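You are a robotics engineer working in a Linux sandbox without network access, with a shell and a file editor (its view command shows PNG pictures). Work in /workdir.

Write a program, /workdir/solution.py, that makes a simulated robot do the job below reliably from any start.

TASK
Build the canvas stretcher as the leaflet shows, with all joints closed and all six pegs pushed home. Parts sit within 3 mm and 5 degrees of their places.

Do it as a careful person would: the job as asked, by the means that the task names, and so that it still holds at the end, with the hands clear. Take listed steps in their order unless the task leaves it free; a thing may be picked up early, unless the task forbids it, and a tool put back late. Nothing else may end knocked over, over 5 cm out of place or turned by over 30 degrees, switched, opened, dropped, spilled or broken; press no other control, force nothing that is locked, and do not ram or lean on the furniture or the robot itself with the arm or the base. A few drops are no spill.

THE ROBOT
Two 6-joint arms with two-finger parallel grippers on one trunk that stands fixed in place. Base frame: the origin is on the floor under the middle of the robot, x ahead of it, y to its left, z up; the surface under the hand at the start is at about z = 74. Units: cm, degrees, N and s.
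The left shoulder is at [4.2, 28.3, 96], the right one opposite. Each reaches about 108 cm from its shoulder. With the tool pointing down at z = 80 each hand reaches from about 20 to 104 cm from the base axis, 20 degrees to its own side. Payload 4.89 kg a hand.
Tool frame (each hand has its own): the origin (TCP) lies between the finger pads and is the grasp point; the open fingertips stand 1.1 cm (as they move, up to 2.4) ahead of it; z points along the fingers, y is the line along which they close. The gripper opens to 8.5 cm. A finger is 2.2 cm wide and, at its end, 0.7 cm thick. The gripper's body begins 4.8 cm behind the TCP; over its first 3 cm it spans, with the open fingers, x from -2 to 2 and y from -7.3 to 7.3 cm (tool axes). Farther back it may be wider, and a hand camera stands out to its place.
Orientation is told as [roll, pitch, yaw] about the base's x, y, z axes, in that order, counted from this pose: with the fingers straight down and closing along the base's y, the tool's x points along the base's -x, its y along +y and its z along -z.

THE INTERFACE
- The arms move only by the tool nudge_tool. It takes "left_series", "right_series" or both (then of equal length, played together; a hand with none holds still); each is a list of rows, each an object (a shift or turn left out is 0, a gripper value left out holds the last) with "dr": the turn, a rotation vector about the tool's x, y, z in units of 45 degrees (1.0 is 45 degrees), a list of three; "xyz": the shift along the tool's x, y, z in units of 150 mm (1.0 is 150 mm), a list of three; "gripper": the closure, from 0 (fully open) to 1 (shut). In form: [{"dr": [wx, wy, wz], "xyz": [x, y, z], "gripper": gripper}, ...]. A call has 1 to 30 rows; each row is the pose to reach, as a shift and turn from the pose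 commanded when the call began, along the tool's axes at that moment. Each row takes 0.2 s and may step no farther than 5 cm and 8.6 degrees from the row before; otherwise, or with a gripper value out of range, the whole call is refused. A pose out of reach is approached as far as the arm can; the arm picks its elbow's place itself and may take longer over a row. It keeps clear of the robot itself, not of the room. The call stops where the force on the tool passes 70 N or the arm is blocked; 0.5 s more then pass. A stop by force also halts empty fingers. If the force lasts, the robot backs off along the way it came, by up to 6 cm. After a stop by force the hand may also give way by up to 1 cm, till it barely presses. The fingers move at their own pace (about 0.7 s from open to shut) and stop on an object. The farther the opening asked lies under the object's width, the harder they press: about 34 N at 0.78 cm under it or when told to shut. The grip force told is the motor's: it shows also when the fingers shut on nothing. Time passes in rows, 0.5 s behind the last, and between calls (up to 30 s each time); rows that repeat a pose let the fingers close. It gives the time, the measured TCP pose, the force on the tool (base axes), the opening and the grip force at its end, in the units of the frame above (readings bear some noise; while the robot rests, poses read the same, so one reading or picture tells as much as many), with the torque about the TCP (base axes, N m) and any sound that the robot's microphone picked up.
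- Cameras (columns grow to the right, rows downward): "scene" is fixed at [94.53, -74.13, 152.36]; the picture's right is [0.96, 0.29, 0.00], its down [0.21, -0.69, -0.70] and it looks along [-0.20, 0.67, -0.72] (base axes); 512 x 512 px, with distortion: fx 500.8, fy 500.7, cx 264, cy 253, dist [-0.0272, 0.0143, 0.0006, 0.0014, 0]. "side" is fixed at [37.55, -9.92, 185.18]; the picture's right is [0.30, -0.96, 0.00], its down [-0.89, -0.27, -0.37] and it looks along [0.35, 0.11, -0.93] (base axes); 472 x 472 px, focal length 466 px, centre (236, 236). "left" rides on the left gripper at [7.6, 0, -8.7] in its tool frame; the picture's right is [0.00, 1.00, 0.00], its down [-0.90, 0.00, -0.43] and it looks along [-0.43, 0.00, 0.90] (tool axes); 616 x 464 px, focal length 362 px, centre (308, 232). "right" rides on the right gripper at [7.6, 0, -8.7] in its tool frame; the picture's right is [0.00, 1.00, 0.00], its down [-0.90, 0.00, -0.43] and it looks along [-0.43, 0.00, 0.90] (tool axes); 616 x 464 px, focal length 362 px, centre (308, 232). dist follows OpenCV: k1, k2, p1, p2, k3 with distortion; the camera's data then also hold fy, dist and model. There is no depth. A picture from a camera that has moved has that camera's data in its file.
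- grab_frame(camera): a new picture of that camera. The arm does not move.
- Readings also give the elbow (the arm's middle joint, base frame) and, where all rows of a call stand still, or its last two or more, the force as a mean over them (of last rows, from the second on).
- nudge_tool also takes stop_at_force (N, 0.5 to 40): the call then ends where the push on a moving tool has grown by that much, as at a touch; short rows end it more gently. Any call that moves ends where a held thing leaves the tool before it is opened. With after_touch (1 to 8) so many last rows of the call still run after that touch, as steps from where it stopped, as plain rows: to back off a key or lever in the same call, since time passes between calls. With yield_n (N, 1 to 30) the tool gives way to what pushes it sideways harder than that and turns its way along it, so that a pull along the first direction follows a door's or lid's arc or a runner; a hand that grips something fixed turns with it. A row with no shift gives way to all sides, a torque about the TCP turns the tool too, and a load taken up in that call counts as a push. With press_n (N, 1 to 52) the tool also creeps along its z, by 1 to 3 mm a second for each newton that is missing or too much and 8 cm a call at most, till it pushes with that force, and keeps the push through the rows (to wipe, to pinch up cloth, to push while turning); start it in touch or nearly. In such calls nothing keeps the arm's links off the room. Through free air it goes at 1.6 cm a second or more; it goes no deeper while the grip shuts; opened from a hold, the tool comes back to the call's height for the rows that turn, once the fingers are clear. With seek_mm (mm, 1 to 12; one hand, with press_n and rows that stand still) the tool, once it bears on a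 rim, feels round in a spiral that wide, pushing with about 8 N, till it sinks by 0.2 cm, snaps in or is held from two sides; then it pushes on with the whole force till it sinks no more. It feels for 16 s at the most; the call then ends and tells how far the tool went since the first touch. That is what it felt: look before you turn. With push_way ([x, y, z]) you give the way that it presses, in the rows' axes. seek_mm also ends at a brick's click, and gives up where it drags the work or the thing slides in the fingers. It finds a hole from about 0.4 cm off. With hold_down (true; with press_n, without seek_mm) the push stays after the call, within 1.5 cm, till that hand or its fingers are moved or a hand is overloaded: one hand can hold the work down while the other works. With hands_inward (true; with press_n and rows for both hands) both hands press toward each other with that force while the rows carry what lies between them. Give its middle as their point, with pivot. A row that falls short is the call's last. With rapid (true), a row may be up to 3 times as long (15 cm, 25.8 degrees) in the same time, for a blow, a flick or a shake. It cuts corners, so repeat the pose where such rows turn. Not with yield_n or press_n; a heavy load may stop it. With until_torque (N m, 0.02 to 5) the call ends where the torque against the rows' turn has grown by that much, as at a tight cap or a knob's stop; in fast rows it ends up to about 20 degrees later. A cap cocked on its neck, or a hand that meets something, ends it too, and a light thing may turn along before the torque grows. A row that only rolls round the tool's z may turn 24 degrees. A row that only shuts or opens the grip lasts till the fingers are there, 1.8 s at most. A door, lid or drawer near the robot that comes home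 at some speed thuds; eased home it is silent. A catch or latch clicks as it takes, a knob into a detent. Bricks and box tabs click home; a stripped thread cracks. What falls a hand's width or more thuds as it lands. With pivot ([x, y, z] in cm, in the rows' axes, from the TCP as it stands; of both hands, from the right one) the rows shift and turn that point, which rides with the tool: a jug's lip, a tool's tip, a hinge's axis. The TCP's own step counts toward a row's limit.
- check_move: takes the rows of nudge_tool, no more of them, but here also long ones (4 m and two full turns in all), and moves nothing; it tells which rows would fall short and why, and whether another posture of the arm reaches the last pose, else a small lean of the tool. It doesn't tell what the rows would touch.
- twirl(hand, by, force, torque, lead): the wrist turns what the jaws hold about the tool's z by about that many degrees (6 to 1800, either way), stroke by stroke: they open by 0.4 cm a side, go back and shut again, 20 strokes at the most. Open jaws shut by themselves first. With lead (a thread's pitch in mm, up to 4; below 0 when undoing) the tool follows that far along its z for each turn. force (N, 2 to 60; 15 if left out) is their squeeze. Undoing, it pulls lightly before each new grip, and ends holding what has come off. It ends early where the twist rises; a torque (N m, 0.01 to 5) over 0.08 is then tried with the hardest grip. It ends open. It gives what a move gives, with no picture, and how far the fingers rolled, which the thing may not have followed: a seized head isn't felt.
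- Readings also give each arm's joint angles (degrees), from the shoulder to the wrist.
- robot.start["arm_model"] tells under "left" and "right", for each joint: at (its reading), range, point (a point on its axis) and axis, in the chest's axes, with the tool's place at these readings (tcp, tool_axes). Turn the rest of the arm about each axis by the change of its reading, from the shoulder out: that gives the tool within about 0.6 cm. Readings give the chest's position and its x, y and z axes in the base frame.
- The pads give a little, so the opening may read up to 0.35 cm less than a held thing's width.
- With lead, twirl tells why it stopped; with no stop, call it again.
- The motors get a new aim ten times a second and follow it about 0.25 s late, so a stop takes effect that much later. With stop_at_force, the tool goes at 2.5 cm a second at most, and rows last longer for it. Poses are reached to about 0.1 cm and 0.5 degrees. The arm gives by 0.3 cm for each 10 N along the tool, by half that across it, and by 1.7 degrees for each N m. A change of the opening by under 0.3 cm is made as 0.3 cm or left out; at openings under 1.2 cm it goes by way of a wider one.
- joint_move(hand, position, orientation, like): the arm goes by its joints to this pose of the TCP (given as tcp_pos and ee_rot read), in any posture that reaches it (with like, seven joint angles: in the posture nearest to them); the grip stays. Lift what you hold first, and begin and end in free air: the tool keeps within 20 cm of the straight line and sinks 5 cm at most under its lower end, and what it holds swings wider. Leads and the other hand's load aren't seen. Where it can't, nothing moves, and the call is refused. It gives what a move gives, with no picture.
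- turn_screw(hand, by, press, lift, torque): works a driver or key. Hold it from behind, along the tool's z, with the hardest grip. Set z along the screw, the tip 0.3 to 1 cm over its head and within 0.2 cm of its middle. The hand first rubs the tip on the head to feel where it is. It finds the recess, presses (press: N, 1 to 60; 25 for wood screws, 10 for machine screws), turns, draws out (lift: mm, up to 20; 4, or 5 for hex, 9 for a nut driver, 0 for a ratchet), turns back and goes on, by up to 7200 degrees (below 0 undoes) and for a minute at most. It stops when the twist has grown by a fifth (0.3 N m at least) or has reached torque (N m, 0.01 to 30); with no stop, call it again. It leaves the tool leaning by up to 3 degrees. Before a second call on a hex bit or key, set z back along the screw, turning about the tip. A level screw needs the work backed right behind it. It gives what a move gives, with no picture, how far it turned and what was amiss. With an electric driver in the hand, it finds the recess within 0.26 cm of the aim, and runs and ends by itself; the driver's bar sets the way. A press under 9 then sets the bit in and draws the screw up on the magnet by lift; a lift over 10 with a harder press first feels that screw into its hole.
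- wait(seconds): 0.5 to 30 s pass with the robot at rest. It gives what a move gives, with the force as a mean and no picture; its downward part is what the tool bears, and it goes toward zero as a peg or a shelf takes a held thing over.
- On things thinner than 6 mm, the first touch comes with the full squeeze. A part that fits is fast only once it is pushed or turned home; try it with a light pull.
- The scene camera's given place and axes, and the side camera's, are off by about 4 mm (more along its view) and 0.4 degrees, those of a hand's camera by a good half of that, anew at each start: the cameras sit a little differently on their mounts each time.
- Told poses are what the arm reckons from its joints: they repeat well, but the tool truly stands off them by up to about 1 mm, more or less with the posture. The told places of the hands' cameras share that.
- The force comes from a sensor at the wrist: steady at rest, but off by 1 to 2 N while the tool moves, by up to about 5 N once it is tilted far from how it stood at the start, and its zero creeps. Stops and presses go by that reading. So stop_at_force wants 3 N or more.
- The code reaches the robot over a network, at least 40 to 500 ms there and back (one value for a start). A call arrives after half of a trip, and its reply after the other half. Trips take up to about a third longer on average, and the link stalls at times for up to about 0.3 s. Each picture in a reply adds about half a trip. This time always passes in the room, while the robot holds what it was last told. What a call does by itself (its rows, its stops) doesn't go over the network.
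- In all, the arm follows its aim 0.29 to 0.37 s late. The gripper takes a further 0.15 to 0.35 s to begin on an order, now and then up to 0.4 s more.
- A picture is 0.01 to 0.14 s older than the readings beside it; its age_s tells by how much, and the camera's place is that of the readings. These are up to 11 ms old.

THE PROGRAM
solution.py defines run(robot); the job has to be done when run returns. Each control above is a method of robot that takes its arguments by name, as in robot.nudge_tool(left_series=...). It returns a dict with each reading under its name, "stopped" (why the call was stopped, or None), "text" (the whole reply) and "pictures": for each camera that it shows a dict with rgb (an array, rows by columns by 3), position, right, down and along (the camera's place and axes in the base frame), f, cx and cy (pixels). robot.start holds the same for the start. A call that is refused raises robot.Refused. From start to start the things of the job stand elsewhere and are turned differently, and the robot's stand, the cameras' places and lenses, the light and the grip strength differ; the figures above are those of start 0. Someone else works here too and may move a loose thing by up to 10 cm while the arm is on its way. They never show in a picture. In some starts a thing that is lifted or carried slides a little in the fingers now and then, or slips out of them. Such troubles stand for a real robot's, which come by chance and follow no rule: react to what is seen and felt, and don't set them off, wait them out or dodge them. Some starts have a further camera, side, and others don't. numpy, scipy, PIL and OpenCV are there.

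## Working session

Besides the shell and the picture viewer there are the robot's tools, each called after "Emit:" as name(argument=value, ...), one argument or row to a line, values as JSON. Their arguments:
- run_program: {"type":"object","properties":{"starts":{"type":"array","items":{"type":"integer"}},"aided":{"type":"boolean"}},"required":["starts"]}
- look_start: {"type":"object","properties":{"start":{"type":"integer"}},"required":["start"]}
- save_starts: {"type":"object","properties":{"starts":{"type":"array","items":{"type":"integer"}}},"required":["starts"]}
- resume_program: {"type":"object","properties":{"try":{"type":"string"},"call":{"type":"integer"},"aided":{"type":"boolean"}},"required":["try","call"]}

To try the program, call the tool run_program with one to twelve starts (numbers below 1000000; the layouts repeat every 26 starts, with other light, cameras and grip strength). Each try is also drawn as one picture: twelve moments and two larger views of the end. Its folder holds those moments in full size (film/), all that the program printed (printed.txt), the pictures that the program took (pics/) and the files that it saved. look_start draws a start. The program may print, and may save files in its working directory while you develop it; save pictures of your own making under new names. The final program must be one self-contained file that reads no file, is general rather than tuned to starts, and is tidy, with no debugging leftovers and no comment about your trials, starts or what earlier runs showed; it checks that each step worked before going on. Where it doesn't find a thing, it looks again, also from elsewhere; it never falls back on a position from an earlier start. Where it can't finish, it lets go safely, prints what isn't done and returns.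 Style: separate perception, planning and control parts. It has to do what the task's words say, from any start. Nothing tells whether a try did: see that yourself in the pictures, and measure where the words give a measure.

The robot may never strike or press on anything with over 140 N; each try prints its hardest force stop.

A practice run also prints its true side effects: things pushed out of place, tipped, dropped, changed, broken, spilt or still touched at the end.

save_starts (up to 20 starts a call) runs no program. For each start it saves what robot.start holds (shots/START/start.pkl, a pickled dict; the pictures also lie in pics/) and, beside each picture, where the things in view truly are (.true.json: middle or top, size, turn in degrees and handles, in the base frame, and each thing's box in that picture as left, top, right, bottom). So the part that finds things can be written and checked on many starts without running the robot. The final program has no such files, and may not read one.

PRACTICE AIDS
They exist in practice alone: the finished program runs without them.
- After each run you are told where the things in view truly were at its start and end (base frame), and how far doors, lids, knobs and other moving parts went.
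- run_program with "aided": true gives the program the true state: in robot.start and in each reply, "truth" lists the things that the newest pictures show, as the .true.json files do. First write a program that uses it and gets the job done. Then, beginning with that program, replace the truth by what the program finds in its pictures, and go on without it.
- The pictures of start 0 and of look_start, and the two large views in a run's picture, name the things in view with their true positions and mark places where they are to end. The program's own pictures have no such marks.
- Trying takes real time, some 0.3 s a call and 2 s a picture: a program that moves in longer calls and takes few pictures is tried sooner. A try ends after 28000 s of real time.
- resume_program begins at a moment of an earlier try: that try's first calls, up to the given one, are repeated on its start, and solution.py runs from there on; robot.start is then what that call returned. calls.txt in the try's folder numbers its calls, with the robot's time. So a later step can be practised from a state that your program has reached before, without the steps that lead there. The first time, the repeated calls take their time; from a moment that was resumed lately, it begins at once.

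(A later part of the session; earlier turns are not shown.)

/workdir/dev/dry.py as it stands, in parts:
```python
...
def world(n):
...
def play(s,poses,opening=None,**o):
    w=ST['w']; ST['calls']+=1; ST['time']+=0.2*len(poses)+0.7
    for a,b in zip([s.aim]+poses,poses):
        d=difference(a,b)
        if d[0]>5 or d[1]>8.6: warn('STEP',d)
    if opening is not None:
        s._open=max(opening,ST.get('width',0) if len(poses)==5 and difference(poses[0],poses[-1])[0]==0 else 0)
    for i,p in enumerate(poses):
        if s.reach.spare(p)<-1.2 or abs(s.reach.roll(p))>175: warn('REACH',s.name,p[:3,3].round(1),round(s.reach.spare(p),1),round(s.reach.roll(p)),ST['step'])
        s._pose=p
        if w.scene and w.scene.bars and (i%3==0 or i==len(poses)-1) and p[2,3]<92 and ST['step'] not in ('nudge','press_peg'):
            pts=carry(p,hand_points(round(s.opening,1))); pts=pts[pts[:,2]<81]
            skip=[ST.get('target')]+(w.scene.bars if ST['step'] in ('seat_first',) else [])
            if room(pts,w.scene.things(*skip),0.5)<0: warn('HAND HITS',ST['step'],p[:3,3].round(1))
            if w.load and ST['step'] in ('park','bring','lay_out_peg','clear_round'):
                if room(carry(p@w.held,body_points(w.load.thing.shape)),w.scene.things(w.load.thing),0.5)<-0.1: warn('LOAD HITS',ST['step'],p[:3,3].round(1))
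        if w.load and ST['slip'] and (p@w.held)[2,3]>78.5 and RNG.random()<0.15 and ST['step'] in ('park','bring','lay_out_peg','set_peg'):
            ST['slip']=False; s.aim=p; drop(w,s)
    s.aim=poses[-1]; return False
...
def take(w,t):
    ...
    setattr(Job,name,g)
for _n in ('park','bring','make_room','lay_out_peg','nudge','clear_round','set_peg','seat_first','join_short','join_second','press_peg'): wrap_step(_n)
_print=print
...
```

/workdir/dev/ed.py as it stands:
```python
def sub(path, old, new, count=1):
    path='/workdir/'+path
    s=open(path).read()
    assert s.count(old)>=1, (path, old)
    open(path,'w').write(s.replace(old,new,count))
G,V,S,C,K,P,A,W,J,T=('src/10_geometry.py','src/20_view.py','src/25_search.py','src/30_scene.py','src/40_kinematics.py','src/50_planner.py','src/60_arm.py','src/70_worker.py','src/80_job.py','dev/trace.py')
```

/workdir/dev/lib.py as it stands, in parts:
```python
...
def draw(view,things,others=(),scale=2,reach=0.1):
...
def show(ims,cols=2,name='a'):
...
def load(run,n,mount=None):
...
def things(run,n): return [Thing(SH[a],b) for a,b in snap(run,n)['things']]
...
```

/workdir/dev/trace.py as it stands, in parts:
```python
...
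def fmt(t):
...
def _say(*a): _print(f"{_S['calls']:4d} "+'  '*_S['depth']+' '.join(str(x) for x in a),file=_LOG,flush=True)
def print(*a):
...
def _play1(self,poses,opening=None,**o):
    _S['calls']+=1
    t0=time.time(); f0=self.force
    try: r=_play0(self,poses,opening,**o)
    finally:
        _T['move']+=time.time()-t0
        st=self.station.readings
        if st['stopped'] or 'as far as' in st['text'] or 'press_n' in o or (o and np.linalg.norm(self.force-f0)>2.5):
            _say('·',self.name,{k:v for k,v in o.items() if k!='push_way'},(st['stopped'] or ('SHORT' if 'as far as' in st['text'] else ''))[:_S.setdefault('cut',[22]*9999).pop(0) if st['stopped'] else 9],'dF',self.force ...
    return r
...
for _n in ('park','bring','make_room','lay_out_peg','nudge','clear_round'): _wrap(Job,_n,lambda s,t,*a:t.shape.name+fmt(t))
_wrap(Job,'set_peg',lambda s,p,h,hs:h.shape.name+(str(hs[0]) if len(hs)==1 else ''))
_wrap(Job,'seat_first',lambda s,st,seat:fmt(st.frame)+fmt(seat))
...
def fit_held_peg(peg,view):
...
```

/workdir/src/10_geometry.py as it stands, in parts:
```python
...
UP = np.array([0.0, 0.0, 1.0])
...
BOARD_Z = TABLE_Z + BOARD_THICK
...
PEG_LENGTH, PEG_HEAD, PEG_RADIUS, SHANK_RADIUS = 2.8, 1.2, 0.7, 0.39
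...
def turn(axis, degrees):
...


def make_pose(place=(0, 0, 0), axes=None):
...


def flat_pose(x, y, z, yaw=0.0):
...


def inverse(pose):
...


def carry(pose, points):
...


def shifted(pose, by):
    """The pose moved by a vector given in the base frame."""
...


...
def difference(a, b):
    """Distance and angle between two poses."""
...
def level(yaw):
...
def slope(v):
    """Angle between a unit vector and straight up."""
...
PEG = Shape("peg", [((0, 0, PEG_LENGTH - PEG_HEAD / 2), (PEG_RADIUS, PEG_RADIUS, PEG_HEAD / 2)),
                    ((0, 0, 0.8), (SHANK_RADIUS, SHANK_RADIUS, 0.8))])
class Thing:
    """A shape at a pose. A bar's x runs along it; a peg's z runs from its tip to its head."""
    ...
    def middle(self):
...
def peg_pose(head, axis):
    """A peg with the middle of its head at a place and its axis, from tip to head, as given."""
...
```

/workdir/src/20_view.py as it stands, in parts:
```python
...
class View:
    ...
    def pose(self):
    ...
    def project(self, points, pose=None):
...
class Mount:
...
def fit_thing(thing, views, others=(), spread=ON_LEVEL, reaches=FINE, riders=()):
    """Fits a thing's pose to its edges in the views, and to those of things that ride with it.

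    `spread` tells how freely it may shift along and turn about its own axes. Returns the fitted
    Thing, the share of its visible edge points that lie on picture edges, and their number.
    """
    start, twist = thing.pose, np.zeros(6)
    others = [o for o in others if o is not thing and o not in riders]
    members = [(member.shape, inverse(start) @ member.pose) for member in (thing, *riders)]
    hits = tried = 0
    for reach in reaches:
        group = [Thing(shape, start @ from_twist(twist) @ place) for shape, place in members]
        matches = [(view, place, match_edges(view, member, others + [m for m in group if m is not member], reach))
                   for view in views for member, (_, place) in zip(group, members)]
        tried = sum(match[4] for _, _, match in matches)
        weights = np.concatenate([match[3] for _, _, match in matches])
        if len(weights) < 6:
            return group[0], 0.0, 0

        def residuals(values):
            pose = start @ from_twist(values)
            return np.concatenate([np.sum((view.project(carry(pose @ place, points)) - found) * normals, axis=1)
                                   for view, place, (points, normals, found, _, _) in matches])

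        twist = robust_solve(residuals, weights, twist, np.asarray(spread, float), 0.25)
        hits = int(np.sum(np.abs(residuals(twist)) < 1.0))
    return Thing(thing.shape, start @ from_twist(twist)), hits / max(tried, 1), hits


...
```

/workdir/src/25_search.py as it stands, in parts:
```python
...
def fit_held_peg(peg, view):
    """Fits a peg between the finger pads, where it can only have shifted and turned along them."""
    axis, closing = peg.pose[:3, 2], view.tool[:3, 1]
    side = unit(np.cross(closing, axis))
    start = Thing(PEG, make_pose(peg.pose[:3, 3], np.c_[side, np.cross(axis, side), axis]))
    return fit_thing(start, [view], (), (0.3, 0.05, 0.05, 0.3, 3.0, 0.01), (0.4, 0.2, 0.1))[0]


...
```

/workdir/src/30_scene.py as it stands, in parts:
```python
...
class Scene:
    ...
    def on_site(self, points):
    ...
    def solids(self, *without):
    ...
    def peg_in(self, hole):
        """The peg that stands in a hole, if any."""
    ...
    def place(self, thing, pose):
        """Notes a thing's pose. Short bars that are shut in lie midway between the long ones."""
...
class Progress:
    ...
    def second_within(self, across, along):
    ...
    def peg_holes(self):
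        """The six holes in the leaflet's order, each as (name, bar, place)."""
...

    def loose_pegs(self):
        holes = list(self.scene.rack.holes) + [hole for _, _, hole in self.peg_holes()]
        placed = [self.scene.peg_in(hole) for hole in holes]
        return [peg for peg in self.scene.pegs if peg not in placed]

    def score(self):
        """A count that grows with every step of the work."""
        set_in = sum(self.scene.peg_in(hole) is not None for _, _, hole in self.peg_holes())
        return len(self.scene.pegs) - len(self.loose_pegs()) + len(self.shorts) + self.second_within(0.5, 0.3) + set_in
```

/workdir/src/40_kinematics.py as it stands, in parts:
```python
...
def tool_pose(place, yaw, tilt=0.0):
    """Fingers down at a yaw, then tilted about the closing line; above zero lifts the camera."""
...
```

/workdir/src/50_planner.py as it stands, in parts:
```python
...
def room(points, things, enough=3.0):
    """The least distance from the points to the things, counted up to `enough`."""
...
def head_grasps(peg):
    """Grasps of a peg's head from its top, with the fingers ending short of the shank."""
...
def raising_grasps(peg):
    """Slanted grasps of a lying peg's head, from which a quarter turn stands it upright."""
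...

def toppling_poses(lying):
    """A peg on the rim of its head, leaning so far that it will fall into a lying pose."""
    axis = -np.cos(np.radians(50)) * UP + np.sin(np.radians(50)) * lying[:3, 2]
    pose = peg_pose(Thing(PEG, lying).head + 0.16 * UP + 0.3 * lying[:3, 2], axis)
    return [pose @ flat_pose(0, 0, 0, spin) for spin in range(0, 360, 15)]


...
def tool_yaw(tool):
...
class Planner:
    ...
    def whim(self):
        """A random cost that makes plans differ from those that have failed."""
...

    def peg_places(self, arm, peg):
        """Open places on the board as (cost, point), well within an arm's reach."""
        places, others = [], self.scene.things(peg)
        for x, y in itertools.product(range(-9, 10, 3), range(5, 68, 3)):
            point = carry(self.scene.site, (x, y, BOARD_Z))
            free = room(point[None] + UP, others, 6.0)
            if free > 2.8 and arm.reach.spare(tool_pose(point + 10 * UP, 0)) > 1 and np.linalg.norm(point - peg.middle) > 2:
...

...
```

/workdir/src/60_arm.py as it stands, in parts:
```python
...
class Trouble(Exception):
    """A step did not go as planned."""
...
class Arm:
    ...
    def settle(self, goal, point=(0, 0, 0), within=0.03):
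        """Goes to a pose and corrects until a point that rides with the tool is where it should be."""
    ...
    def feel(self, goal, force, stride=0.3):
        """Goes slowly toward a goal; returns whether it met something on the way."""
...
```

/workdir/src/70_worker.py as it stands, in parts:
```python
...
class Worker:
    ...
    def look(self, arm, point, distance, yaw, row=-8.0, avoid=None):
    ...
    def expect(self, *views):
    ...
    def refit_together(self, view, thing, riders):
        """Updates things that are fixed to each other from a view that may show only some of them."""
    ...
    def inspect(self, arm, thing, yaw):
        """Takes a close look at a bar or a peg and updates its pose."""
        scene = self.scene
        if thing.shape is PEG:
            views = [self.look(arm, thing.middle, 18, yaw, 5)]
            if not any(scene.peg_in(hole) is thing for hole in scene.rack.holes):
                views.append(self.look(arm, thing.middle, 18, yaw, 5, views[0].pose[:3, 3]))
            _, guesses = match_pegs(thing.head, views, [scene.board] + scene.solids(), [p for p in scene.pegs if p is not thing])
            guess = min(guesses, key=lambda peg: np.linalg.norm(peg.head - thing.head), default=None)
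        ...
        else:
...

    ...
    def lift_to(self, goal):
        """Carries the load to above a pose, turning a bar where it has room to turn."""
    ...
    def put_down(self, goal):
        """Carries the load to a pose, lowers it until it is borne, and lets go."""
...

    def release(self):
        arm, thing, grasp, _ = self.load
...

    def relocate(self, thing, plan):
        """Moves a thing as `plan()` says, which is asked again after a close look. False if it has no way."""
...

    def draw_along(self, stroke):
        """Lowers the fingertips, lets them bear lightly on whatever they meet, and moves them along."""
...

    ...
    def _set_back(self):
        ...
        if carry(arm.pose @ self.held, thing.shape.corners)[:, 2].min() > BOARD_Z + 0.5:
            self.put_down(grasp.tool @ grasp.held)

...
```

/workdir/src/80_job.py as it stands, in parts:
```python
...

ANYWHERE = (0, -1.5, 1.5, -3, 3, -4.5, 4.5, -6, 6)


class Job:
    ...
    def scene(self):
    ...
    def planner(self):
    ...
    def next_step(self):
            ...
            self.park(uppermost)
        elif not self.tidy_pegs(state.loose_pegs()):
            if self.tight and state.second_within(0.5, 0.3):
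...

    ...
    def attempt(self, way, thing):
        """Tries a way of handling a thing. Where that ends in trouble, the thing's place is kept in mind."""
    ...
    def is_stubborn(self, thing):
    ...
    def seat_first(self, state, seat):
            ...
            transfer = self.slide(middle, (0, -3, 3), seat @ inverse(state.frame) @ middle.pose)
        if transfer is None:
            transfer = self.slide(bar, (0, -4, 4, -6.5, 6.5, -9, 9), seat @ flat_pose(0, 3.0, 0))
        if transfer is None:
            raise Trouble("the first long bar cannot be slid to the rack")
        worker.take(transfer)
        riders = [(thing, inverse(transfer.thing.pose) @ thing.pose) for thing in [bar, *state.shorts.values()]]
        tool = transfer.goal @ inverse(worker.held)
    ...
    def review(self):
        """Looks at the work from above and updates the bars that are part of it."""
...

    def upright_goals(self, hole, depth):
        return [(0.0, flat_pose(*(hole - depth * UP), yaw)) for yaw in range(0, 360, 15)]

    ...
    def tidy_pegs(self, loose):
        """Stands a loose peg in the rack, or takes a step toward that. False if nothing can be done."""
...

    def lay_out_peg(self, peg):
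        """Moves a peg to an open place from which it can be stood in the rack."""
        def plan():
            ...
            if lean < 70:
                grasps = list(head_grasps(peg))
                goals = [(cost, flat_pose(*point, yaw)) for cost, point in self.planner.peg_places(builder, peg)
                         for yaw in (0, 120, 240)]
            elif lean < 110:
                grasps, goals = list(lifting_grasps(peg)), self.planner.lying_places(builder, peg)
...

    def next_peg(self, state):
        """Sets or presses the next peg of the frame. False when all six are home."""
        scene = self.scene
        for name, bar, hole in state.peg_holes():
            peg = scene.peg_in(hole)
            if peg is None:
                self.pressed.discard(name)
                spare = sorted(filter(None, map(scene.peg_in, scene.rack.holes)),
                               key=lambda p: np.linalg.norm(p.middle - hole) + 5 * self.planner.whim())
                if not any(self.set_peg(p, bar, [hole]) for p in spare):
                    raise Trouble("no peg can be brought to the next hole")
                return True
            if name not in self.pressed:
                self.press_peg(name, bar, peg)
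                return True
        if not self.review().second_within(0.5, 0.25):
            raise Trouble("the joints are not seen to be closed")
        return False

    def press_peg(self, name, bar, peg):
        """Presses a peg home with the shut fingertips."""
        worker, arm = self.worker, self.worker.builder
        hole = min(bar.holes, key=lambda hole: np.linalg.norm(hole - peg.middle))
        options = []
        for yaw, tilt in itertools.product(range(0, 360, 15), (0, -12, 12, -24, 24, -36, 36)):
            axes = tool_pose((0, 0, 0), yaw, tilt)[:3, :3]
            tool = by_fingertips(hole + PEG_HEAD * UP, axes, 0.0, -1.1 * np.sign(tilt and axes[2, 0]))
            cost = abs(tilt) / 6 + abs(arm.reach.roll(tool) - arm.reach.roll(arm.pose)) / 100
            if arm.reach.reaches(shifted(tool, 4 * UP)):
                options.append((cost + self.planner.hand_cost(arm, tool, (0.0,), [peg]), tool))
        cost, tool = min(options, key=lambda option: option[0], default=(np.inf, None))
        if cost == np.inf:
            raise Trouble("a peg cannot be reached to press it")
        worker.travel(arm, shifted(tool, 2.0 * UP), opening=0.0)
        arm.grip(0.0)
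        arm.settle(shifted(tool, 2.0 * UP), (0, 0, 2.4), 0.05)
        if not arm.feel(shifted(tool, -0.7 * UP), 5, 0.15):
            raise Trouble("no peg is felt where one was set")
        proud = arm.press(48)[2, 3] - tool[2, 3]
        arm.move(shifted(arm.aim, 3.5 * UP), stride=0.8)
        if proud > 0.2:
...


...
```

View /workdir/view/a.png

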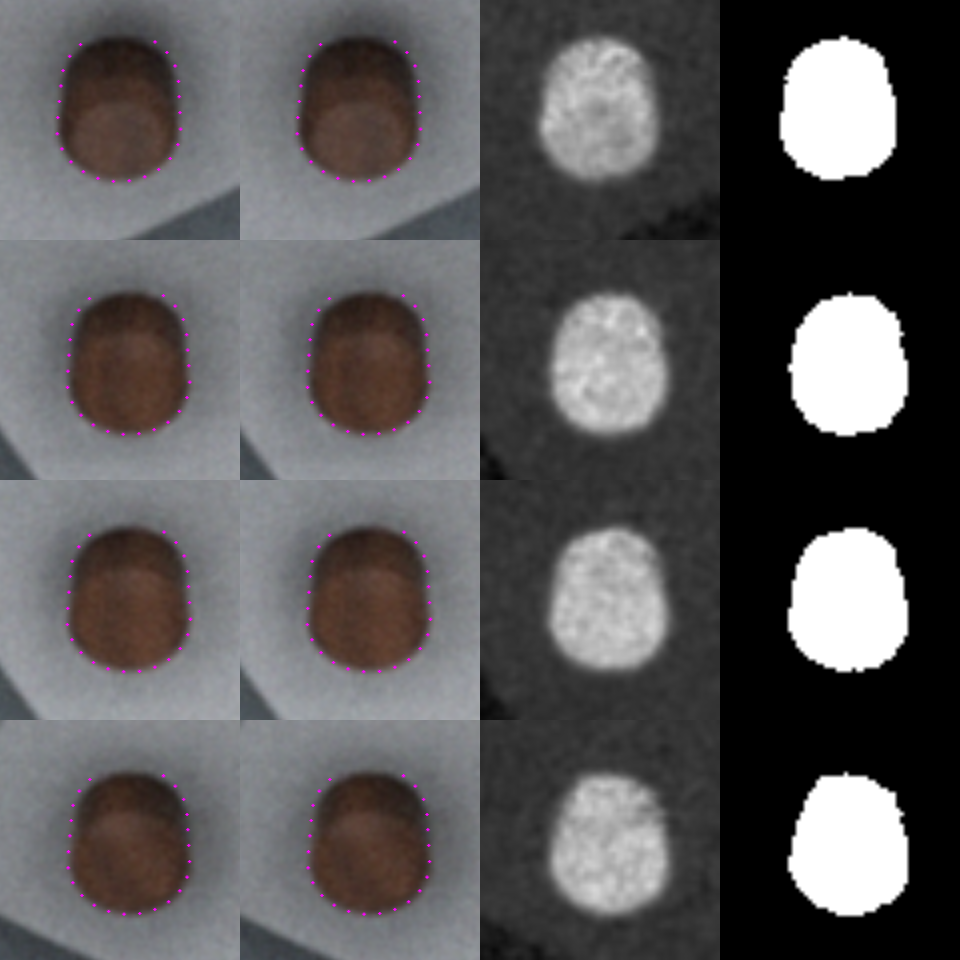

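```bash
cd /workdir/dev; cat > /tmp/q.py <<'E'
import dry
from dry import *
dry.RNG=np.random.default_rng(0)
for n in range(26):
    sc=world(n)
    print(n,sc.rack.middle[:2],' '.join(f"({sc.on_site(p.middle)[0]:.0f},{sc.on_site(p.middle)[1]:.0f}{'' if slope(p.pose[:3,2])<10 else 'L'}{'T' if p.middle[2]<75.5 else ''}{'R' if any(sc.peg_in(h) is p for h in sc.rack.holes) else ''})" for p in sc.pegs))
E
PYTHONPATH=.:$PYTHONPATH python /tmp/q.py; cat ../src/40_kinematics.py
```

```text
0 [ 79. -38.] (-15,15) (-9,24) (3,2) (8,6) (8,-10) (14,-6)
1 [ 79. -38.] (-16,-5) (-15,15) (-12,-8) (-11,-1) (-4,5) (8,2)
2 [ 79. -38.] (-13,-2) (-2,2) (10,-11) (10,20) (13,-7) (14,-10)
3 [ 79. -38.] (-15,-0) (-9,-1) (1,-11) (4,11) (13,4) (14,12)
4 [ 84. -38.] (-13,24) (-9,-8) (2,4) (4,-15LT) (10,-18LT) (12,2)
5 [ 79. -38.] (-11,8) (-10,-13) (2,-18T) (12,7) (14,22) (17,-3T)
6 [ 79. -38.] (-11,15) (-7,5) (-6,18) (0,27) (1,23) (14,-4)
7 [ 79. -38.] (-15,9) (-6,14) (-1,20) (2,18) (12,-0) (14,-16)
8 [ 79. -38.] (-15,4) (-2,5) (13,2) (13,24) (16,19) (17,7T)
9 [ 79. -38.] (-12,14) (-9,3) (-5,3) (10,-2) (11,-11) (15,-7)
10 [ 32.53 -79.22] (-14,-6) (-9,-1) (-14,19) (-8,16) (-10,22) (-3,18)
11 [ 79. -38.] (-12,-6) (-6,15) (-5,4L) (6,14) (8,5) (15,13)
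12 [ 84. -43.] (-17,12T) (-14,-11) (-14,2) (-10,3) (-3,-19LT) (10,-2)
13 [ 79. -43.] (-13,24) (-12,-2) (-10,21) (-5,12) (0,17) (1,4)
14 [ 79. -38.] (-6,4) (2,14) (5,-10) (8,23) (12,-4) (15,16)
15 [ 79. -43.] (-15,2) (-14,13) (-10,12) (-9,18) (-1,-15LT) (0,22)
16 [ 79. -38.] (-15,-7) (-15,-10) (-14,-1) (-1,19) (12,25) (13,-10)
17 [ 79. -38.] (-17,21T) (-7,12) (0,18) (7,16) (13,7) (16,-4)
18 [ 79. -43.] (-14,0) (-5,25) (-2,25) (-0,-11) (9,-0) (14,-10)
19 [ 89. -38.] (-16,-0) (-14,-9) (-6,16) (-4,20) (2,20) (8,0)
20 [ 79. -38.] (-11,19) (-10,15) (-10,1) (-1,3) (2,-11) (15,0)
21 [ 84. -38.] (-14,14) (-14,23) (-12,-8L) (-12,18) (-9,16) (2,19)
22 [ 79. -38.] (-6,18) (-2,20) (-1,14) (1,-11) (7,14) (14,12)
23 [ 79. -38.] (-17,15T) (-5,22) (-0,14) (3,5) (9,4) (9,24)
24 [ 79. -43.] (-9,-10) (-1,-10) (1,23) (10,-8) (12,18) (17,-4T)
25 [ 79. -38.] (-11,9) (-10,-0) (-9,-8) (-8,4) (-7,-12T) (11,21)


# ======================================================================================
# Planning: what the arms reach
# ======================================================================================

class Reach:
    """Kinematics of one arm: a turning base, two long links, and an offset wrist."""

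    UPPER, FORE, SIDE, WRIST, TOOL = 42.5, 39.2, 13.4, 10.0, 24.2
    LONGEST, SHORTEST, NEAREST, MAX_ROLL = 81.2, 16.0, 28.5, 170.0

    def __init__(self, base, side):
        self.base, self.side = np.array(base, float), side

    def _wrist(self, place, fingers):
        """The forward axis of the wrist, and the way from the base to the forearm's end."""
        wrist = place - self.TOOL * fingers - self.base
        radius = max(np.hypot(wrist[0], wrist[1]), self.SIDE + 1)
        across = level(heading(wrist) + self.side * np.degrees(np.arcsin(self.SIDE / radius)) + 90)
        forward = unit(cross(fingers, across))
        return forward, wrist - self.WRIST * forward + self.side * self.SIDE * across

    def roll(self, pose):
        """The angle of the last joint."""
        forward, _ = self._wrist(pose[:3, 3], pose[:3, 2])
        front = -pose[:3, 0]
        return np.degrees(np.arctan2(cross(front, forward) @ pose[:3, 2], forward @ front))

    def with_roll(self, place, fingers, roll):
        """The tool pose at a place, with the fingers' direction and the last joint's angle."""
        forward, _ = self._wrist(place, fingers)
        x = -turn(fingers, -roll) @ forward
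        return make_pose(place, np.c_[x, cross(fingers, x), fingers])

    def radius(self, place):
        return np.hypot(*(place - self.base)[:2])

    def spare(self, pose):
        """How far a pose is inside the arm's reach; below zero where it is too far or too near."""
        stretch = np.linalg.norm(self._wrist(pose[:3, 3], pose[:3, 2])[1])
        radius = min(self.radius(pose[:3, 3]), self.radius(pose[:3, 3] - self.TOOL * pose[:3, 2]))
        return min(self.LONGEST - stretch, stretch - self.SHORTEST, radius - self.NEAREST)

    def reaches(self, *poses):
        return all(self.spare(p) >= 0 and abs(self.roll(p)) <= self.MAX_ROLL for p in poses)

    def between(self, start, goal, stride, swing):
        """Poses from start (left out) to goal on a straight line, never across the wrist's stop."""
        rolls = self.roll(start), self.roll(goal)
        distance, _ = difference(start, goal)
        lean = np.degrees(np.arccos(np.clip(start[:3, 2] @ goal[:3, 2], -1, 1)))
        count = int(max(1, np.ceil(distance / stride), np.ceil((abs(rolls[1] - rolls[0]) + lean) / swing)))
        while True:
            poses = [self.with_roll(self._round_base(start[:3, 3] * (1 - t) + goal[:3, 3] * t),
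                                    unit(start[:3, 2] * (1 - t) + goal[:3, 2] * t),
                                    rolls[0] * (1 - t) + rolls[1] * t)
                     for t in np.arange(1, count) / count] + [goal]
            steps = np.array([difference(a, b) for a, b in zip([start] + poses, poses)])
            if np.all(steps <= (stride + 0.1, swing)) or count > 500:
                return poses
            count += 1 + count // 5

    def _round_base(self, place):
        return place + max(0.0, self.NEAREST - 1 - self.radius(place)) * level(heading(place - self.base))


def tool_pose(place, yaw, tilt=0.0):
    """Fingers down at a yaw, then tilted about the closing line; above zero lifts the camera."""
    return make_pose(place, turn(UP, yaw) @ turn((0, 1, 0), tilt) @ TOOL_DOWN)
```

```bash
cd /workdir; python - <<'E'
import re,glob,numpy as np
for f in sorted(glob.glob('runs/025_*/log.txt')+glob.glob('runs/018_*/log.txt')):
    R=[];lean=0
    for l in open(f):
        m=re.search(r'< take.*lean (\d+)',l)
        if m: lean=int(m.group(1))
        m=re.search(r'held peg.*moved \[(.*?)\] axis \[(.*?)\]',l)
        if m: R.append([lean]+[float(x) for x in (m.group(1)+' '+m.group(2)).split()])
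    R=np.array(R)
    if len(R):
        a=R[R[:,0]<5]; print(f[5:17],len(a),'x %.3f±%.3f y %.3f±%.3f tilt %.2f±%.2f'%(a[:,1].mean(),a[:,1].std(),a[:,2].mean(),a[:,2].std(),57*a[:,4].mean(),57*a[:,4].std()),[(int(r[0]),round(r[1],2),round(57*np.hypot(r[4],r[6])*np.sign(r[4]),1)) for r in R[R[:,0]>=5].tolist()])
E
grep -h -A3 "held peg" runs/025_*/log.txt runs/018_*/log.txt | grep "·" | grep "force': [68]" | cut -c1-150 | head -30
```

```text
025_start105 11 x -0.022±0.060 y -0.007±0.015 tilt 0.97±0.37 [(12, -0.0, np.float64(0.8))]
025_start107 11 x -0.045±0.050 y 0.001±0.006 tilt 0.46±0.56 [(12, 0.05, np.float64(0.5))]
025_start109 11 x -0.004±0.051 y -0.015±0.012 tilt 0.88±0.66 [(12, -0.06, np.float64(1.1))]
025_start110 11 x -0.033±0.053 y -0.004±0.018 tilt 1.21±0.45 [(12, -0.06, np.float64(0.8))]
025_start111 12 x -0.013±0.039 y -0.001±0.010 tilt 0.69±0.53 []
025_start112 9 x -0.016±0.060 y -0.007±0.011 tilt 0.92±0.13 [(12, -0.0, np.float64(0.8)), (12, -0.03, np.float64(0.9))]
025_start117 12 x -0.009±0.037 y 0.003±0.008 tilt 0.86±0.35 []
025_start120 10 x -0.042±0.029 y -0.003±0.008 tilt 0.82±0.53 [(12, -0.16, np.float64(0.6)), (12, -0.02, np.float64(0.9))]
025_start121 11 x -0.035±0.037 y 0.009±0.009 tilt 0.67±0.46 [(12, -0.06, np.float64(0.6))]
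 205   · right {'stop_at_force': 8} stopped in row 8 (righ dF [-0.9 -0.1  1.2] miss [0.002 0.02  1.21 ] w 5.42 
 624   · right {'stop_at_force': 8}  dF [0.5 2.7 1.9] miss [0.013 0.022 0.052] w 1.4 grep: runs/018_*/log.txt: No such file or directory
```

```bash
cd /workdir/dev; cat > /tmp/q.py <<'E'
from lib import *
import re,glob
ims=[];ALL=[]
for f in sorted(glob.glob('../runs/025_*/log.txt')):
    run=f.split('/')[2]; R=[]; last=None
    for l in open(f):
        m=re.search(r'< take #\d+ right w 1\.\d+ .* at \[(.*?)\] yaw (\S+) lean (\d+)',l)
        if m: last=m
        m=re.search(r'held peg #(\d+)',l)
        if m and last and int(last.group(3))==0:
            n=int(m.group(1)); v=load(run,n); T=things(run,n)
            at=np.array(last.group(1).split(),float); tool=tool_pose(at,float(last.group(2)))
            peg=min((t for t in T if t.shape is PEG),key=lambda p:np.linalg.norm(p.middle-at+3*UP))
            d=(at-peg.pose[:3,3])[2]
            start=Thing(PEG,v.tool@make_pose((0,0,d),np.diag([-1.,1,-1])))
            a=fit_thing(start,[v],(),(0.3,0.05,0.05,0.3,3.0,0.01),(0.4,0.2,0.1))[0]
            b=fit_thing(start,[v],(),(0.3,0.05,0.05,0.3,0.01,0.01),(0.4,0.2,0.1))[0]
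            loc=lambda t:np.r_[(t.pose[:3,3]-start.pose[:3,3])@v.tool[:3,:3],57*(t.pose[:3,2]@v.tool[:3,0])]
            R.append(np.r_[loc(a),loc(b),d])
            if len(R) in (2,9) and len(ims)<12:
                c=v.project(b.middle).astype(int); ims.append(draw(v,[b],(),4)[4*c[1]-190:4*c[1]+190,4*c[0]-110:4*c[0]+110])
    R=np.array(R); print(run,R.mean(0).round(3),R.std(0).round(3)[[0,4]]); ALL.append(R)
show(ims,6)
E
PYTHONPATH=.:$PYTHONPATH python /tmp/q.py
```

```text
025_start105 [-0.031 -0.004  0.005  1.021 -0.01  -0.001  0.004  0.     4.252] [0.047 0.048]
025_start107 [-0.038  0.001  0.002  0.48  -0.035  0.001  0.001  0.     4.259] [0.045 0.043]
025_start109 [-0.016 -0.013  0.004  1.185  0.002 -0.011  0.004  0.     4.277] [0.062 0.051]
025_start110 [-0.033 -0.004  0.006  1.227 -0.008 -0.003  0.004  0.     4.265] [0.045 0.042]
025_start111 [-0.01   0.     0.004  0.656  0.004  0.001  0.004  0.     4.268] [0.024 0.025]
025_start112 [-0.022 -0.006  0.004  0.92  -0.004 -0.003  0.004  0.     4.255] [0.042 0.041]
025_start117 [-0.016  0.003  0.003  0.846 -0.     0.003  0.003  0.     4.277] [0.041 0.043]
025_start120 [-0.055 -0.003  0.003  0.902 -0.035 -0.001  0.003  0.     4.279] [0.033 0.03 ]
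025_start121 [-0.039  0.007  0.002  0.733 -0.026  0.005  0.002  0.     4.267] [0.028 0.026]
```

View /workdir/view/a.png

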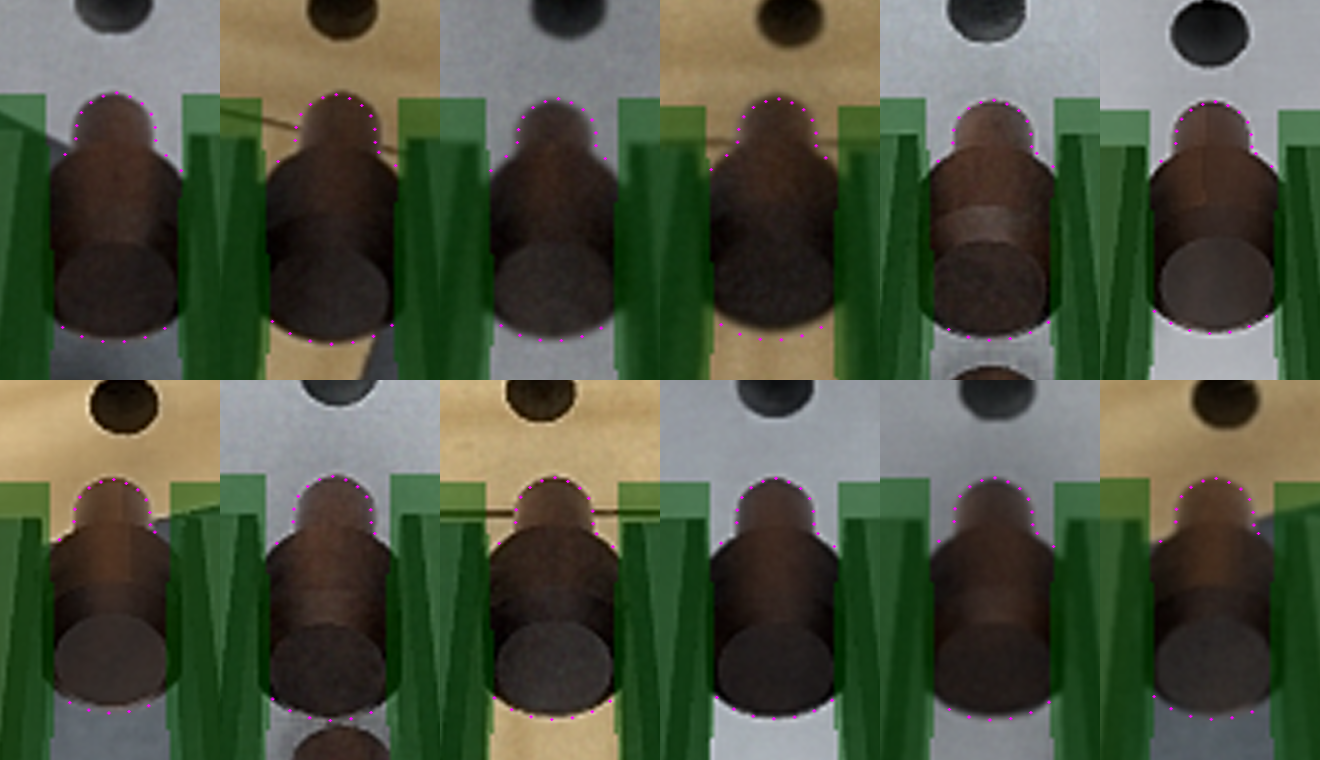

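```bash
cd /workdir/dev; cp -r ../src /tmp/src_before_stand; cat > /tmp/e.py <<'E'
from ed import *
sub(V,"""        hits = int(np.sum(np.abs(residuals(twist)) < 1.0))
""","""        misses = residuals(twist)
        blur = np.clip(np.median(misses), -1, 1) if thing.shape is PEG else 0.0
        hits = int(np.sum(np.abs(misses - blur) < 1.0))
""")
sub(S,'''    """Fits a peg between the finger pads, where it can only have shifted and turned along them."""''',
'''    """Fits a peg between the finger pads: shifted along them, and turned only where that is clearly seen."""''')
sub(S,"""    return fit_thing(start, [view], (), (0.3, 0.05, 0.05, 0.3, 3.0, 0.01), (0.4, 0.2, 0.1))[0]
""","""    kept, turned = (fit_thing(start, [view], (), (0.3, 0.05, 0.05, 0.01, freedom, 0.01))[0] for freedom in (0.01, 5.0))
    return turned if difference(start.pose, turned.pose)[1] > 3.0 else kept
""")
sub(C,"""    def loose_pegs(self):
        holes = list(self.scene.rack.holes) + [hole for _, _, hole in self.peg_holes()]
        placed = [self.scene.peg_in(hole) for hole in holes]
        return [peg for peg in self.scene.pegs if peg not in placed]
""",'''    def spare_pegs(self):
        set_in = [self.scene.peg_in(hole) for _, _, hole in self.peg_holes()]
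        return [peg for peg in self.scene.pegs if peg not in set_in]

    def stray_pegs(self):
        """The spare pegs that have fallen over or are where the stretcher is to be built."""
        racked = [self.scene.peg_in(hole) for hole in self.scene.rack.holes]
        return [peg for peg in self.spare_pegs() if peg not in racked
                and (slope(peg.pose[:3, 2]) > 10 or self.scene.on_site(peg.middle)[1] > -3.6)]
''')
sub(C,"""        set_in = sum(self.scene.peg_in(hole) is not None for _, _, hole in self.peg_holes())
        return len(self.scene.pegs) - len(self.loose_pegs()) + len(self.shorts) + self.second_within(0.5, 0.3) + set_in
""","""        pegs = 2 * len(self.scene.pegs) - len(self.stray_pegs()) - len(self.spare_pegs())
        return pegs + len(self.shorts) + self.second_within(0.5, 0.3)
""")
sub(P,"""def toppling_poses(lying):""",'''def upright_poses(places):
    """A peg standing with its tip at each of the (cost, point) places, under every turn."""
    return [(cost, flat_pose(*point, yaw)) for cost, point in places for yaw in range(0, 360, 15)]


def toppling_poses(lying):''')
sub(P,"""    def peg_places(self, arm, peg):""",'''    def waiting_places(self, peg):
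        """Places round the rack where a peg may stand until it is needed, as (cost, point)."""
        spots = [(side * x, y, across + along) for side in (-1, 1)
                 for x, across in ((10.4, 0.0), (12.4, 1.5), (14.4, 0.5)) for y, along in ((-4.8, 0.3), (-7.3, 1.5), (-9.8, 0.0))]
        spots += [(x, -10.5, 2.0) for x in (-7.0, -3.5, 0.0, 3.5, 7.0)]
        places = []
        for x, y, cost in spots:
            point = carry(self.scene.site, (x, y, BOARD_Z))
            free = room(point[None] + 1.7 * UP, self.scene.things(peg, self.scene.rack))
            if free > 1.9 and np.linalg.norm(point - peg.middle) > 2:
                places.append((cost + 2 * (3 - free) + np.linalg.norm(point - peg.middle) / 40, point))
        return places

    def peg_places(self, arm, peg):''')
sub(W,"""            views = [self.look(arm, thing.middle, 18, yaw, 5)]
            if not any(scene.peg_in(hole) is thing for hole in scene.rack.holes):
                views.append(self.look(arm, thing.middle, 18, yaw, 5, views[0].pose[:3, 3]))
""","""            views = [self.look(arm, thing.middle, 18, yaw, 5)]
            views.append(self.look(arm, thing.middle, 18, yaw, 5, views[0].pose[:3, 3]))
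""")
sub(W,"""    def release(self):""",'''    def upright_tool(self, view, tip):
        """The tool pose that has the held peg, as a view shows it, upright with its tip at a place."""
        arm, peg, _, _ = self.load
        peg.pose = fit_held_peg(Thing(PEG, arm.pose @ self.held), view).pose
        self.held = inverse(arm.pose) @ peg.pose
        righting = Rotation.align_vectors([UP], [peg.pose[:3, 2]])[0].as_matrix()
        return make_pose(tip, righting @ peg.pose[:3, :3]) @ inverse(self.held)

    def stand(self, goal):
        """Sets the held peg down on its tip, and sees that it stays there."""
        arm, peg, _, _ = self.load
        self.lift_to(goal)
        tool = self.upright_tool(arm.view(), goal[:3, 3])
        if arm.feel(shifted(tool, 0.7 * UP), 6, 0.4):
            raise Trouble("a peg met something above its place")
        arm.settle(shifted(tool, 0.5 * UP), self.held[:3, 3], 0.05)
        arm.feel(shifted(tool, -0.08 * UP), 4, 0.06)
        self.release()
        peg.pose = make_pose((*peg.pose[:2, 3], goal[2, 3]))
        self.expect(arm.view())

    def release(self):''')
sub(W,"""        if transfer is None:
            raise Trouble(f"a {thing.shape.name} cannot be taken as it lies")
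        self.take(transfer)
        self.put_down(transfer.goal)
        return True
""","""        if transfer is None:
            return False
        self.take(transfer)
        self.set_down(transfer.goal)
        return True
""")
sub(W,"""    def release(self):""",'''    def set_down(self, goal):
        upright = self.load.thing.shape is PEG and slope(goal[:3, 2]) < 10
        (self.stand if upright else self.put_down)(goal)

    def release(self):''')
sub(W,"self.put_down(grasp.tool @ grasp.held)","self.set_down(grasp.tool @ grasp.held)")
s=open(J).read()
a=s.index("    def upright_goals("); b=s.index("    def lay_out_peg(")
s=s[:a]+'''    def tidy_pegs(self, pegs):
        """Stands one of the pegs beside the rack, or takes a step toward that. False if nothing can be done."""
        pegs = sorted(pegs, key=self.awkwardness)
        ways = (self.stand_peg, self.lay_out_peg, self.clear_round, self.nudge)
        options = [(self.nudge, peg) for peg in pegs if self.is_stubborn(peg)] + list(itertools.product(ways, pegs))
        return any(self.attempt(way, peg) for way, peg in options)

    def awkwardness(self, peg):
        free = room(peg.middle[None], self.scene.things(peg, self.scene.rack))
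        return 4 * (slope(peg.pose[:3, 2]) > 20) - free + 3 * self.planner.whim()

    def stand_peg(self, peg):
        """Moves a peg that stands on its tip, or lies, to where it waits upright."""
        def plan():
            lean = slope(peg.pose[:3, 2])
            grasps = head_grasps(peg) if lean < 70 else raising_grasps(peg) if lean < 110 else ()
            return self.planner.transfer(self.worker.builder, peg, grasps, upright_poses(self.planner.waiting_places(peg)))
        return self.worker.relocate(peg, plan)

'''+s[b:]
a=s.index("    def next_peg("); b=s.index("    def press_peg(")
s=s[:a]+'''    def next_peg(self, state):
        """Sets or presses the next peg of the frame. False when all six are home."""
        for name, bar, hole in state.peg_holes():
            peg = self.scene.peg_in(hole)
            if peg is None:
                self.pressed.discard(name)
                spare = sorted(state.spare_pegs(), key=self.awkwardness)
                if not (any(self.set_peg(peg, bar, hole) for peg in spare) or self.tidy_pegs(spare)):
                    raise Trouble("no peg can be brought to the next hole")
                return True
            if name not in self.pressed:
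                self.press_peg(name, bar, peg)
                return True
        if not self.review().second_within(0.5, 0.25):
            raise Trouble("the joints are not seen to be closed")
        return False

    def set_peg(self, peg, bar, hole):
        """Brings a standing peg into a hole of a long bar. False if it has no way there."""
        worker, arm = self.worker, self.worker.builder

        def plan():
            grasps = head_grasps(peg) if slope(peg.pose[:3, 2]) < 10 else ()
            return self.planner.transfer(arm, peg, grasps, upright_poses([(0.0, hole - SET_DEPTH * UP)]))
        transfer = worker.fetch(peg, plan)
        if transfer is not None:
            self.insert_peg(transfer, bar)
        return transfer is not None

    def insert_peg(self, transfer, bar):
        """Guides the held peg's tip into a hole and lets go of it there."""
        worker, (arm, peg, _, goal) = self.worker, transfer
        index = int(np.argmin(np.linalg.norm(bar.holes - goal[:3, 3], axis=1)))
        for aside in (0.0, 0.0, 0.2, -0.2):
            worker.lift_to(goal)
            view = arm.view()
            peg.pose = arm.pose @ worker.held
            worker.refit_together(view, bar, self.scene.solids(bar, self.scene.rack))
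            hole = bar.holes[index] + aside * level(tool_yaw(arm.pose))
            tool = worker.upright_tool(view, hole - SET_DEPTH * UP)
            goal = tool @ worker.held
            if arm.feel(shifted(tool, (SET_DEPTH + 0.6) * UP), 6, 0.4):
                raise Trouble("a peg met something above its hole")
            arm.settle(shifted(tool, (SET_DEPTH + 0.4) * UP), worker.held[:3, 3], 0.02)
            arm.feel(tool, 8, 0.08)
            if hole[2] - (arm.pose @ worker.held)[2, 3] > 0.4:
                worker.release()
                peg.pose = peg_pose(bar.holes[index] + PEG_HEAD / 2 * UP, UP)
                return
        raise Trouble("a peg does not go into its hole")

'''+s[b:]
open(J,'w').write(s)
sub(J,"ANYWHERE = (0, -1.5, 1.5, -3, 3, -4.5, 4.5, -6, 6)\n","ANYWHERE = (0, -1.5, 1.5, -3, 3, -4.5, 4.5, -6, 6)\nSET_DEPTH = 1.3\n")
sub(J,"self.tidy_pegs(state.loose_pegs())","self.tidy_pegs(state.stray_pegs())")
sub(J,"""                grasps = list(head_grasps(peg))
                goals = [(cost, flat_pose(*point, yaw)) for cost, point in self.planner.peg_places(builder, peg)
                         for yaw in (0, 120, 240)]
""","""                grasps, goals = list(head_grasps(peg)), upright_poses(self.planner.peg_places(builder, peg))[::8]
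""")
s=open(W).read()
a=s.index("    def relocate("); b=s.index("    def draw_along(")
s=s[:a]+'''    def fetch(self, thing, plan):
        """Takes a thing as `plan()` says, which is asked again after a close look. Returns the transfer, or None."""
        transfer = plan()
        if transfer is not None:
            self.inspect(transfer.arm, thing, tool_yaw(transfer.grasp.tool))
            transfer = plan()
        if transfer is not None:
            self.take(transfer)
        return transfer

    def relocate(self, thing, plan):
        """Moves a thing as `plan()` says. False if it has no way."""
        transfer = self.fetch(thing, plan)
        if transfer is not None:
            self.set_down(transfer.goal)
        return transfer is not None

'''+s[b:]
open(W,'w').write(s)
sub(T,"('park','bring','make_room',","('park','bring','stand_peg',")
sub(T,"lambda s,p,h,hs:h.shape.name+(str(hs[0]) if len(hs)==1 else ''))","lambda s,p,h,hs:str(hs))\n_wrap(Worker,'stand',None,lambda s,r,g:fmt(g)+f' F {s.active.force}')")
sub(T,"st.get('sound') or '')","st.get('heard') or '')\n        elif st.get('heard'): _say('· HEARD',st['heard'])")
E
PYTHONPATH=.:$PYTHONPATH python /tmp/e.py
sed -i "s/'make_room'/'stand_peg'/g; s/in ('park','bring','lay_out_peg','set_peg')/in ('park','bring','lay_out_peg','set_peg','stand_peg')/" dry.py
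(python dry.py $(seq 0 2 25) > /tmp/d0.txt 2>&1 &  python dry.py $(seq 1 2 25) > /tmp/d1.txt 2>&1; wait); cat /tmp/d0.txt /tmp/d1.txt | sort -n | cut -c1-220
```

```text
                                                                                                                                              ~~~~~~~~~^^^^
                                                                                                                                              ~~~~~~~~~^^^^
    f=getattr(Job,name)
    f=getattr(Job,name)
    for _n in ('park','bring','stand_peg','lay_out_peg','nudge','clear_round','set_peg','seat_first','join_short','join_second','press_peg'): wrap_step(_n)
    for _n in ('park','bring','stand_peg','lay_out_peg','nudge','clear_round','set_peg','seat_first','join_short','join_second','press_peg'): wrap_step(_n)
  File "/workdir/dev/dry.py", line 114, in wrap_step
  File "/workdir/dev/dry.py", line 114, in wrap_step
  File "/workdir/dev/dry.py", line 123, in <module>
  File "/workdir/dev/dry.py", line 123, in <module>
AttributeError: type object 'Job' has no attribute 'stand_peg'. Did you mean: 'plan_peg'?
AttributeError: type object 'Job' has no attribute 'stand_peg'. Did you mean: 'plan_peg'?
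Traceback (most recent call last):
Traceback (most recent call last):Traceback (most recent call last):
  File "/tmp/e.py", line 97, in <module>
    s=open(J).read()
      ~~~~^^^
FileNotFoundError: [Errno 2] No such file or directory: 'src/80_job.py'
```

```bash
cd /workdir/dev; cat ed.py; cp /tmp/src_before_stand/*.py ../src/; sed -i "s#open(J#open('/workdir/'+J#g; s#open(W#open('/workdir/'+W#g" /tmp/e.py; PYTHONPATH=.:$PYTHONPATH python /tmp/e.py && 
(python dry.py $(seq 0 2 25) > /tmp/d0.txt 2>&1 &  python dry.py $(seq 1 2 25) > /tmp/d1.txt 2>&1; wait); cat /tmp/d0.txt /tmp/d1.txt | sort -n | cut -c1-220
```

```text
def sub(path, old, new, count=1):
    path='/workdir/'+path
    s=open(path).read()
    assert s.count(old)>=1, (path, old)
    open(path,'w').write(s.replace(old,new,count))
G,V,S,C,K,P,A,W,J,T=('src/10_geometry.py','src/20_view.py','src/25_search.py','src/30_scene.py','src/40_kinematics.py','src/50_planner.py','src/60_arm.py','src/70_worker.py','src/80_job.py','dev/trace.py')
0 OK cpu 8 {'stand_peg': 4, 'park': 1} {} []
1 OK cpu 8 {'stand_peg': 4, 'park': 1} {} []
2 OK cpu 8 {'stand_peg': 3, 'park': 1} {} []
3 OK cpu 7 {'stand_peg': 5} {} []
4 OK cpu 8 {'stand_peg': 5, 'lay_out_peg': 1, 'park': 1} {} []
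5 OK cpu 8 {'stand_peg': 4, 'park': 2, 'nudge': 1} {} []
6 OK cpu 8 {'stand_peg': 5} {} []
7 OK cpu 8 {'stand_peg': 5, 'park': 2, 'nudge': 1} {} []
8 OK cpu 7 {'stand_peg': 6} {} []
9 OK cpu 8 {'stand_peg': 4} {} []
10 OK cpu 8 {'stand_peg': 5, 'park': 1} {} []
11 OK cpu 9 {'stand_peg': 5, 'lay_out_peg': 1, 'park': 1} {} []
12 OK cpu 8 {'stand_peg': 5, 'park': 2} {} []
13 OK cpu 8 {'stand_peg': 6} {} []
14 OK cpu 8 {'stand_peg': 4} {} []
15 OK cpu 8 {'stand_peg': 6, 'park': 1} {} []
16 OK cpu 8 {'stand_peg': 3, 'park': 1} {} []
17 OK cpu 7 {'stand_peg': 5} {} []
18 OK cpu 8 {'stand_peg': 4, 'park': 2} {} []
19 OK cpu 9 {'stand_peg': 5, 'park': 3, 'nudge': 1, 'clear_round': 1} {} []
20 OK cpu 8 {'stand_peg': 5, 'park': 1} {} []
21 OK cpu 9 {'stand_peg': 6, 'lay_out_peg': 1, 'park': 1} {} []
22 OK cpu 7 {'stand_peg': 5} {} []
23 OK cpu 7 {'stand_peg': 6} {} []
24 OK cpu 7 {'stand_peg': 2, 'park': 1} {} []
25 OK cpu 8 {'stand_peg': 4, 'park': 1} {} []
```

```bash
cd /workdir; ls; wc -l src/*.py; cat dev/build.sh; ls runs | tail -5
```

```text
__pycache__
dev
pics
runs
shots
solution.py
src
start0
view
    15 src/00_head.py
   213 src/10_geometry.py
   318 src/20_view.py
   299 src/25_search.py
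   200 src/30_scene.py
    70 src/40_kinematics.py
   385 src/50_planner.py
   118 src/60_arm.py
   323 src/70_worker.py
   444 src/80_job.py
  2385 total
#!/bin/bash
# build.sh [extra files]: joins src/* and the extras into solution.py
cd /workdir; cat src/*.py "$@" > solution.py; python3 -m py_compile solution.py && wc -l solution.py
032_start110
032_start111
032_start112
032_start117
032_start121
```

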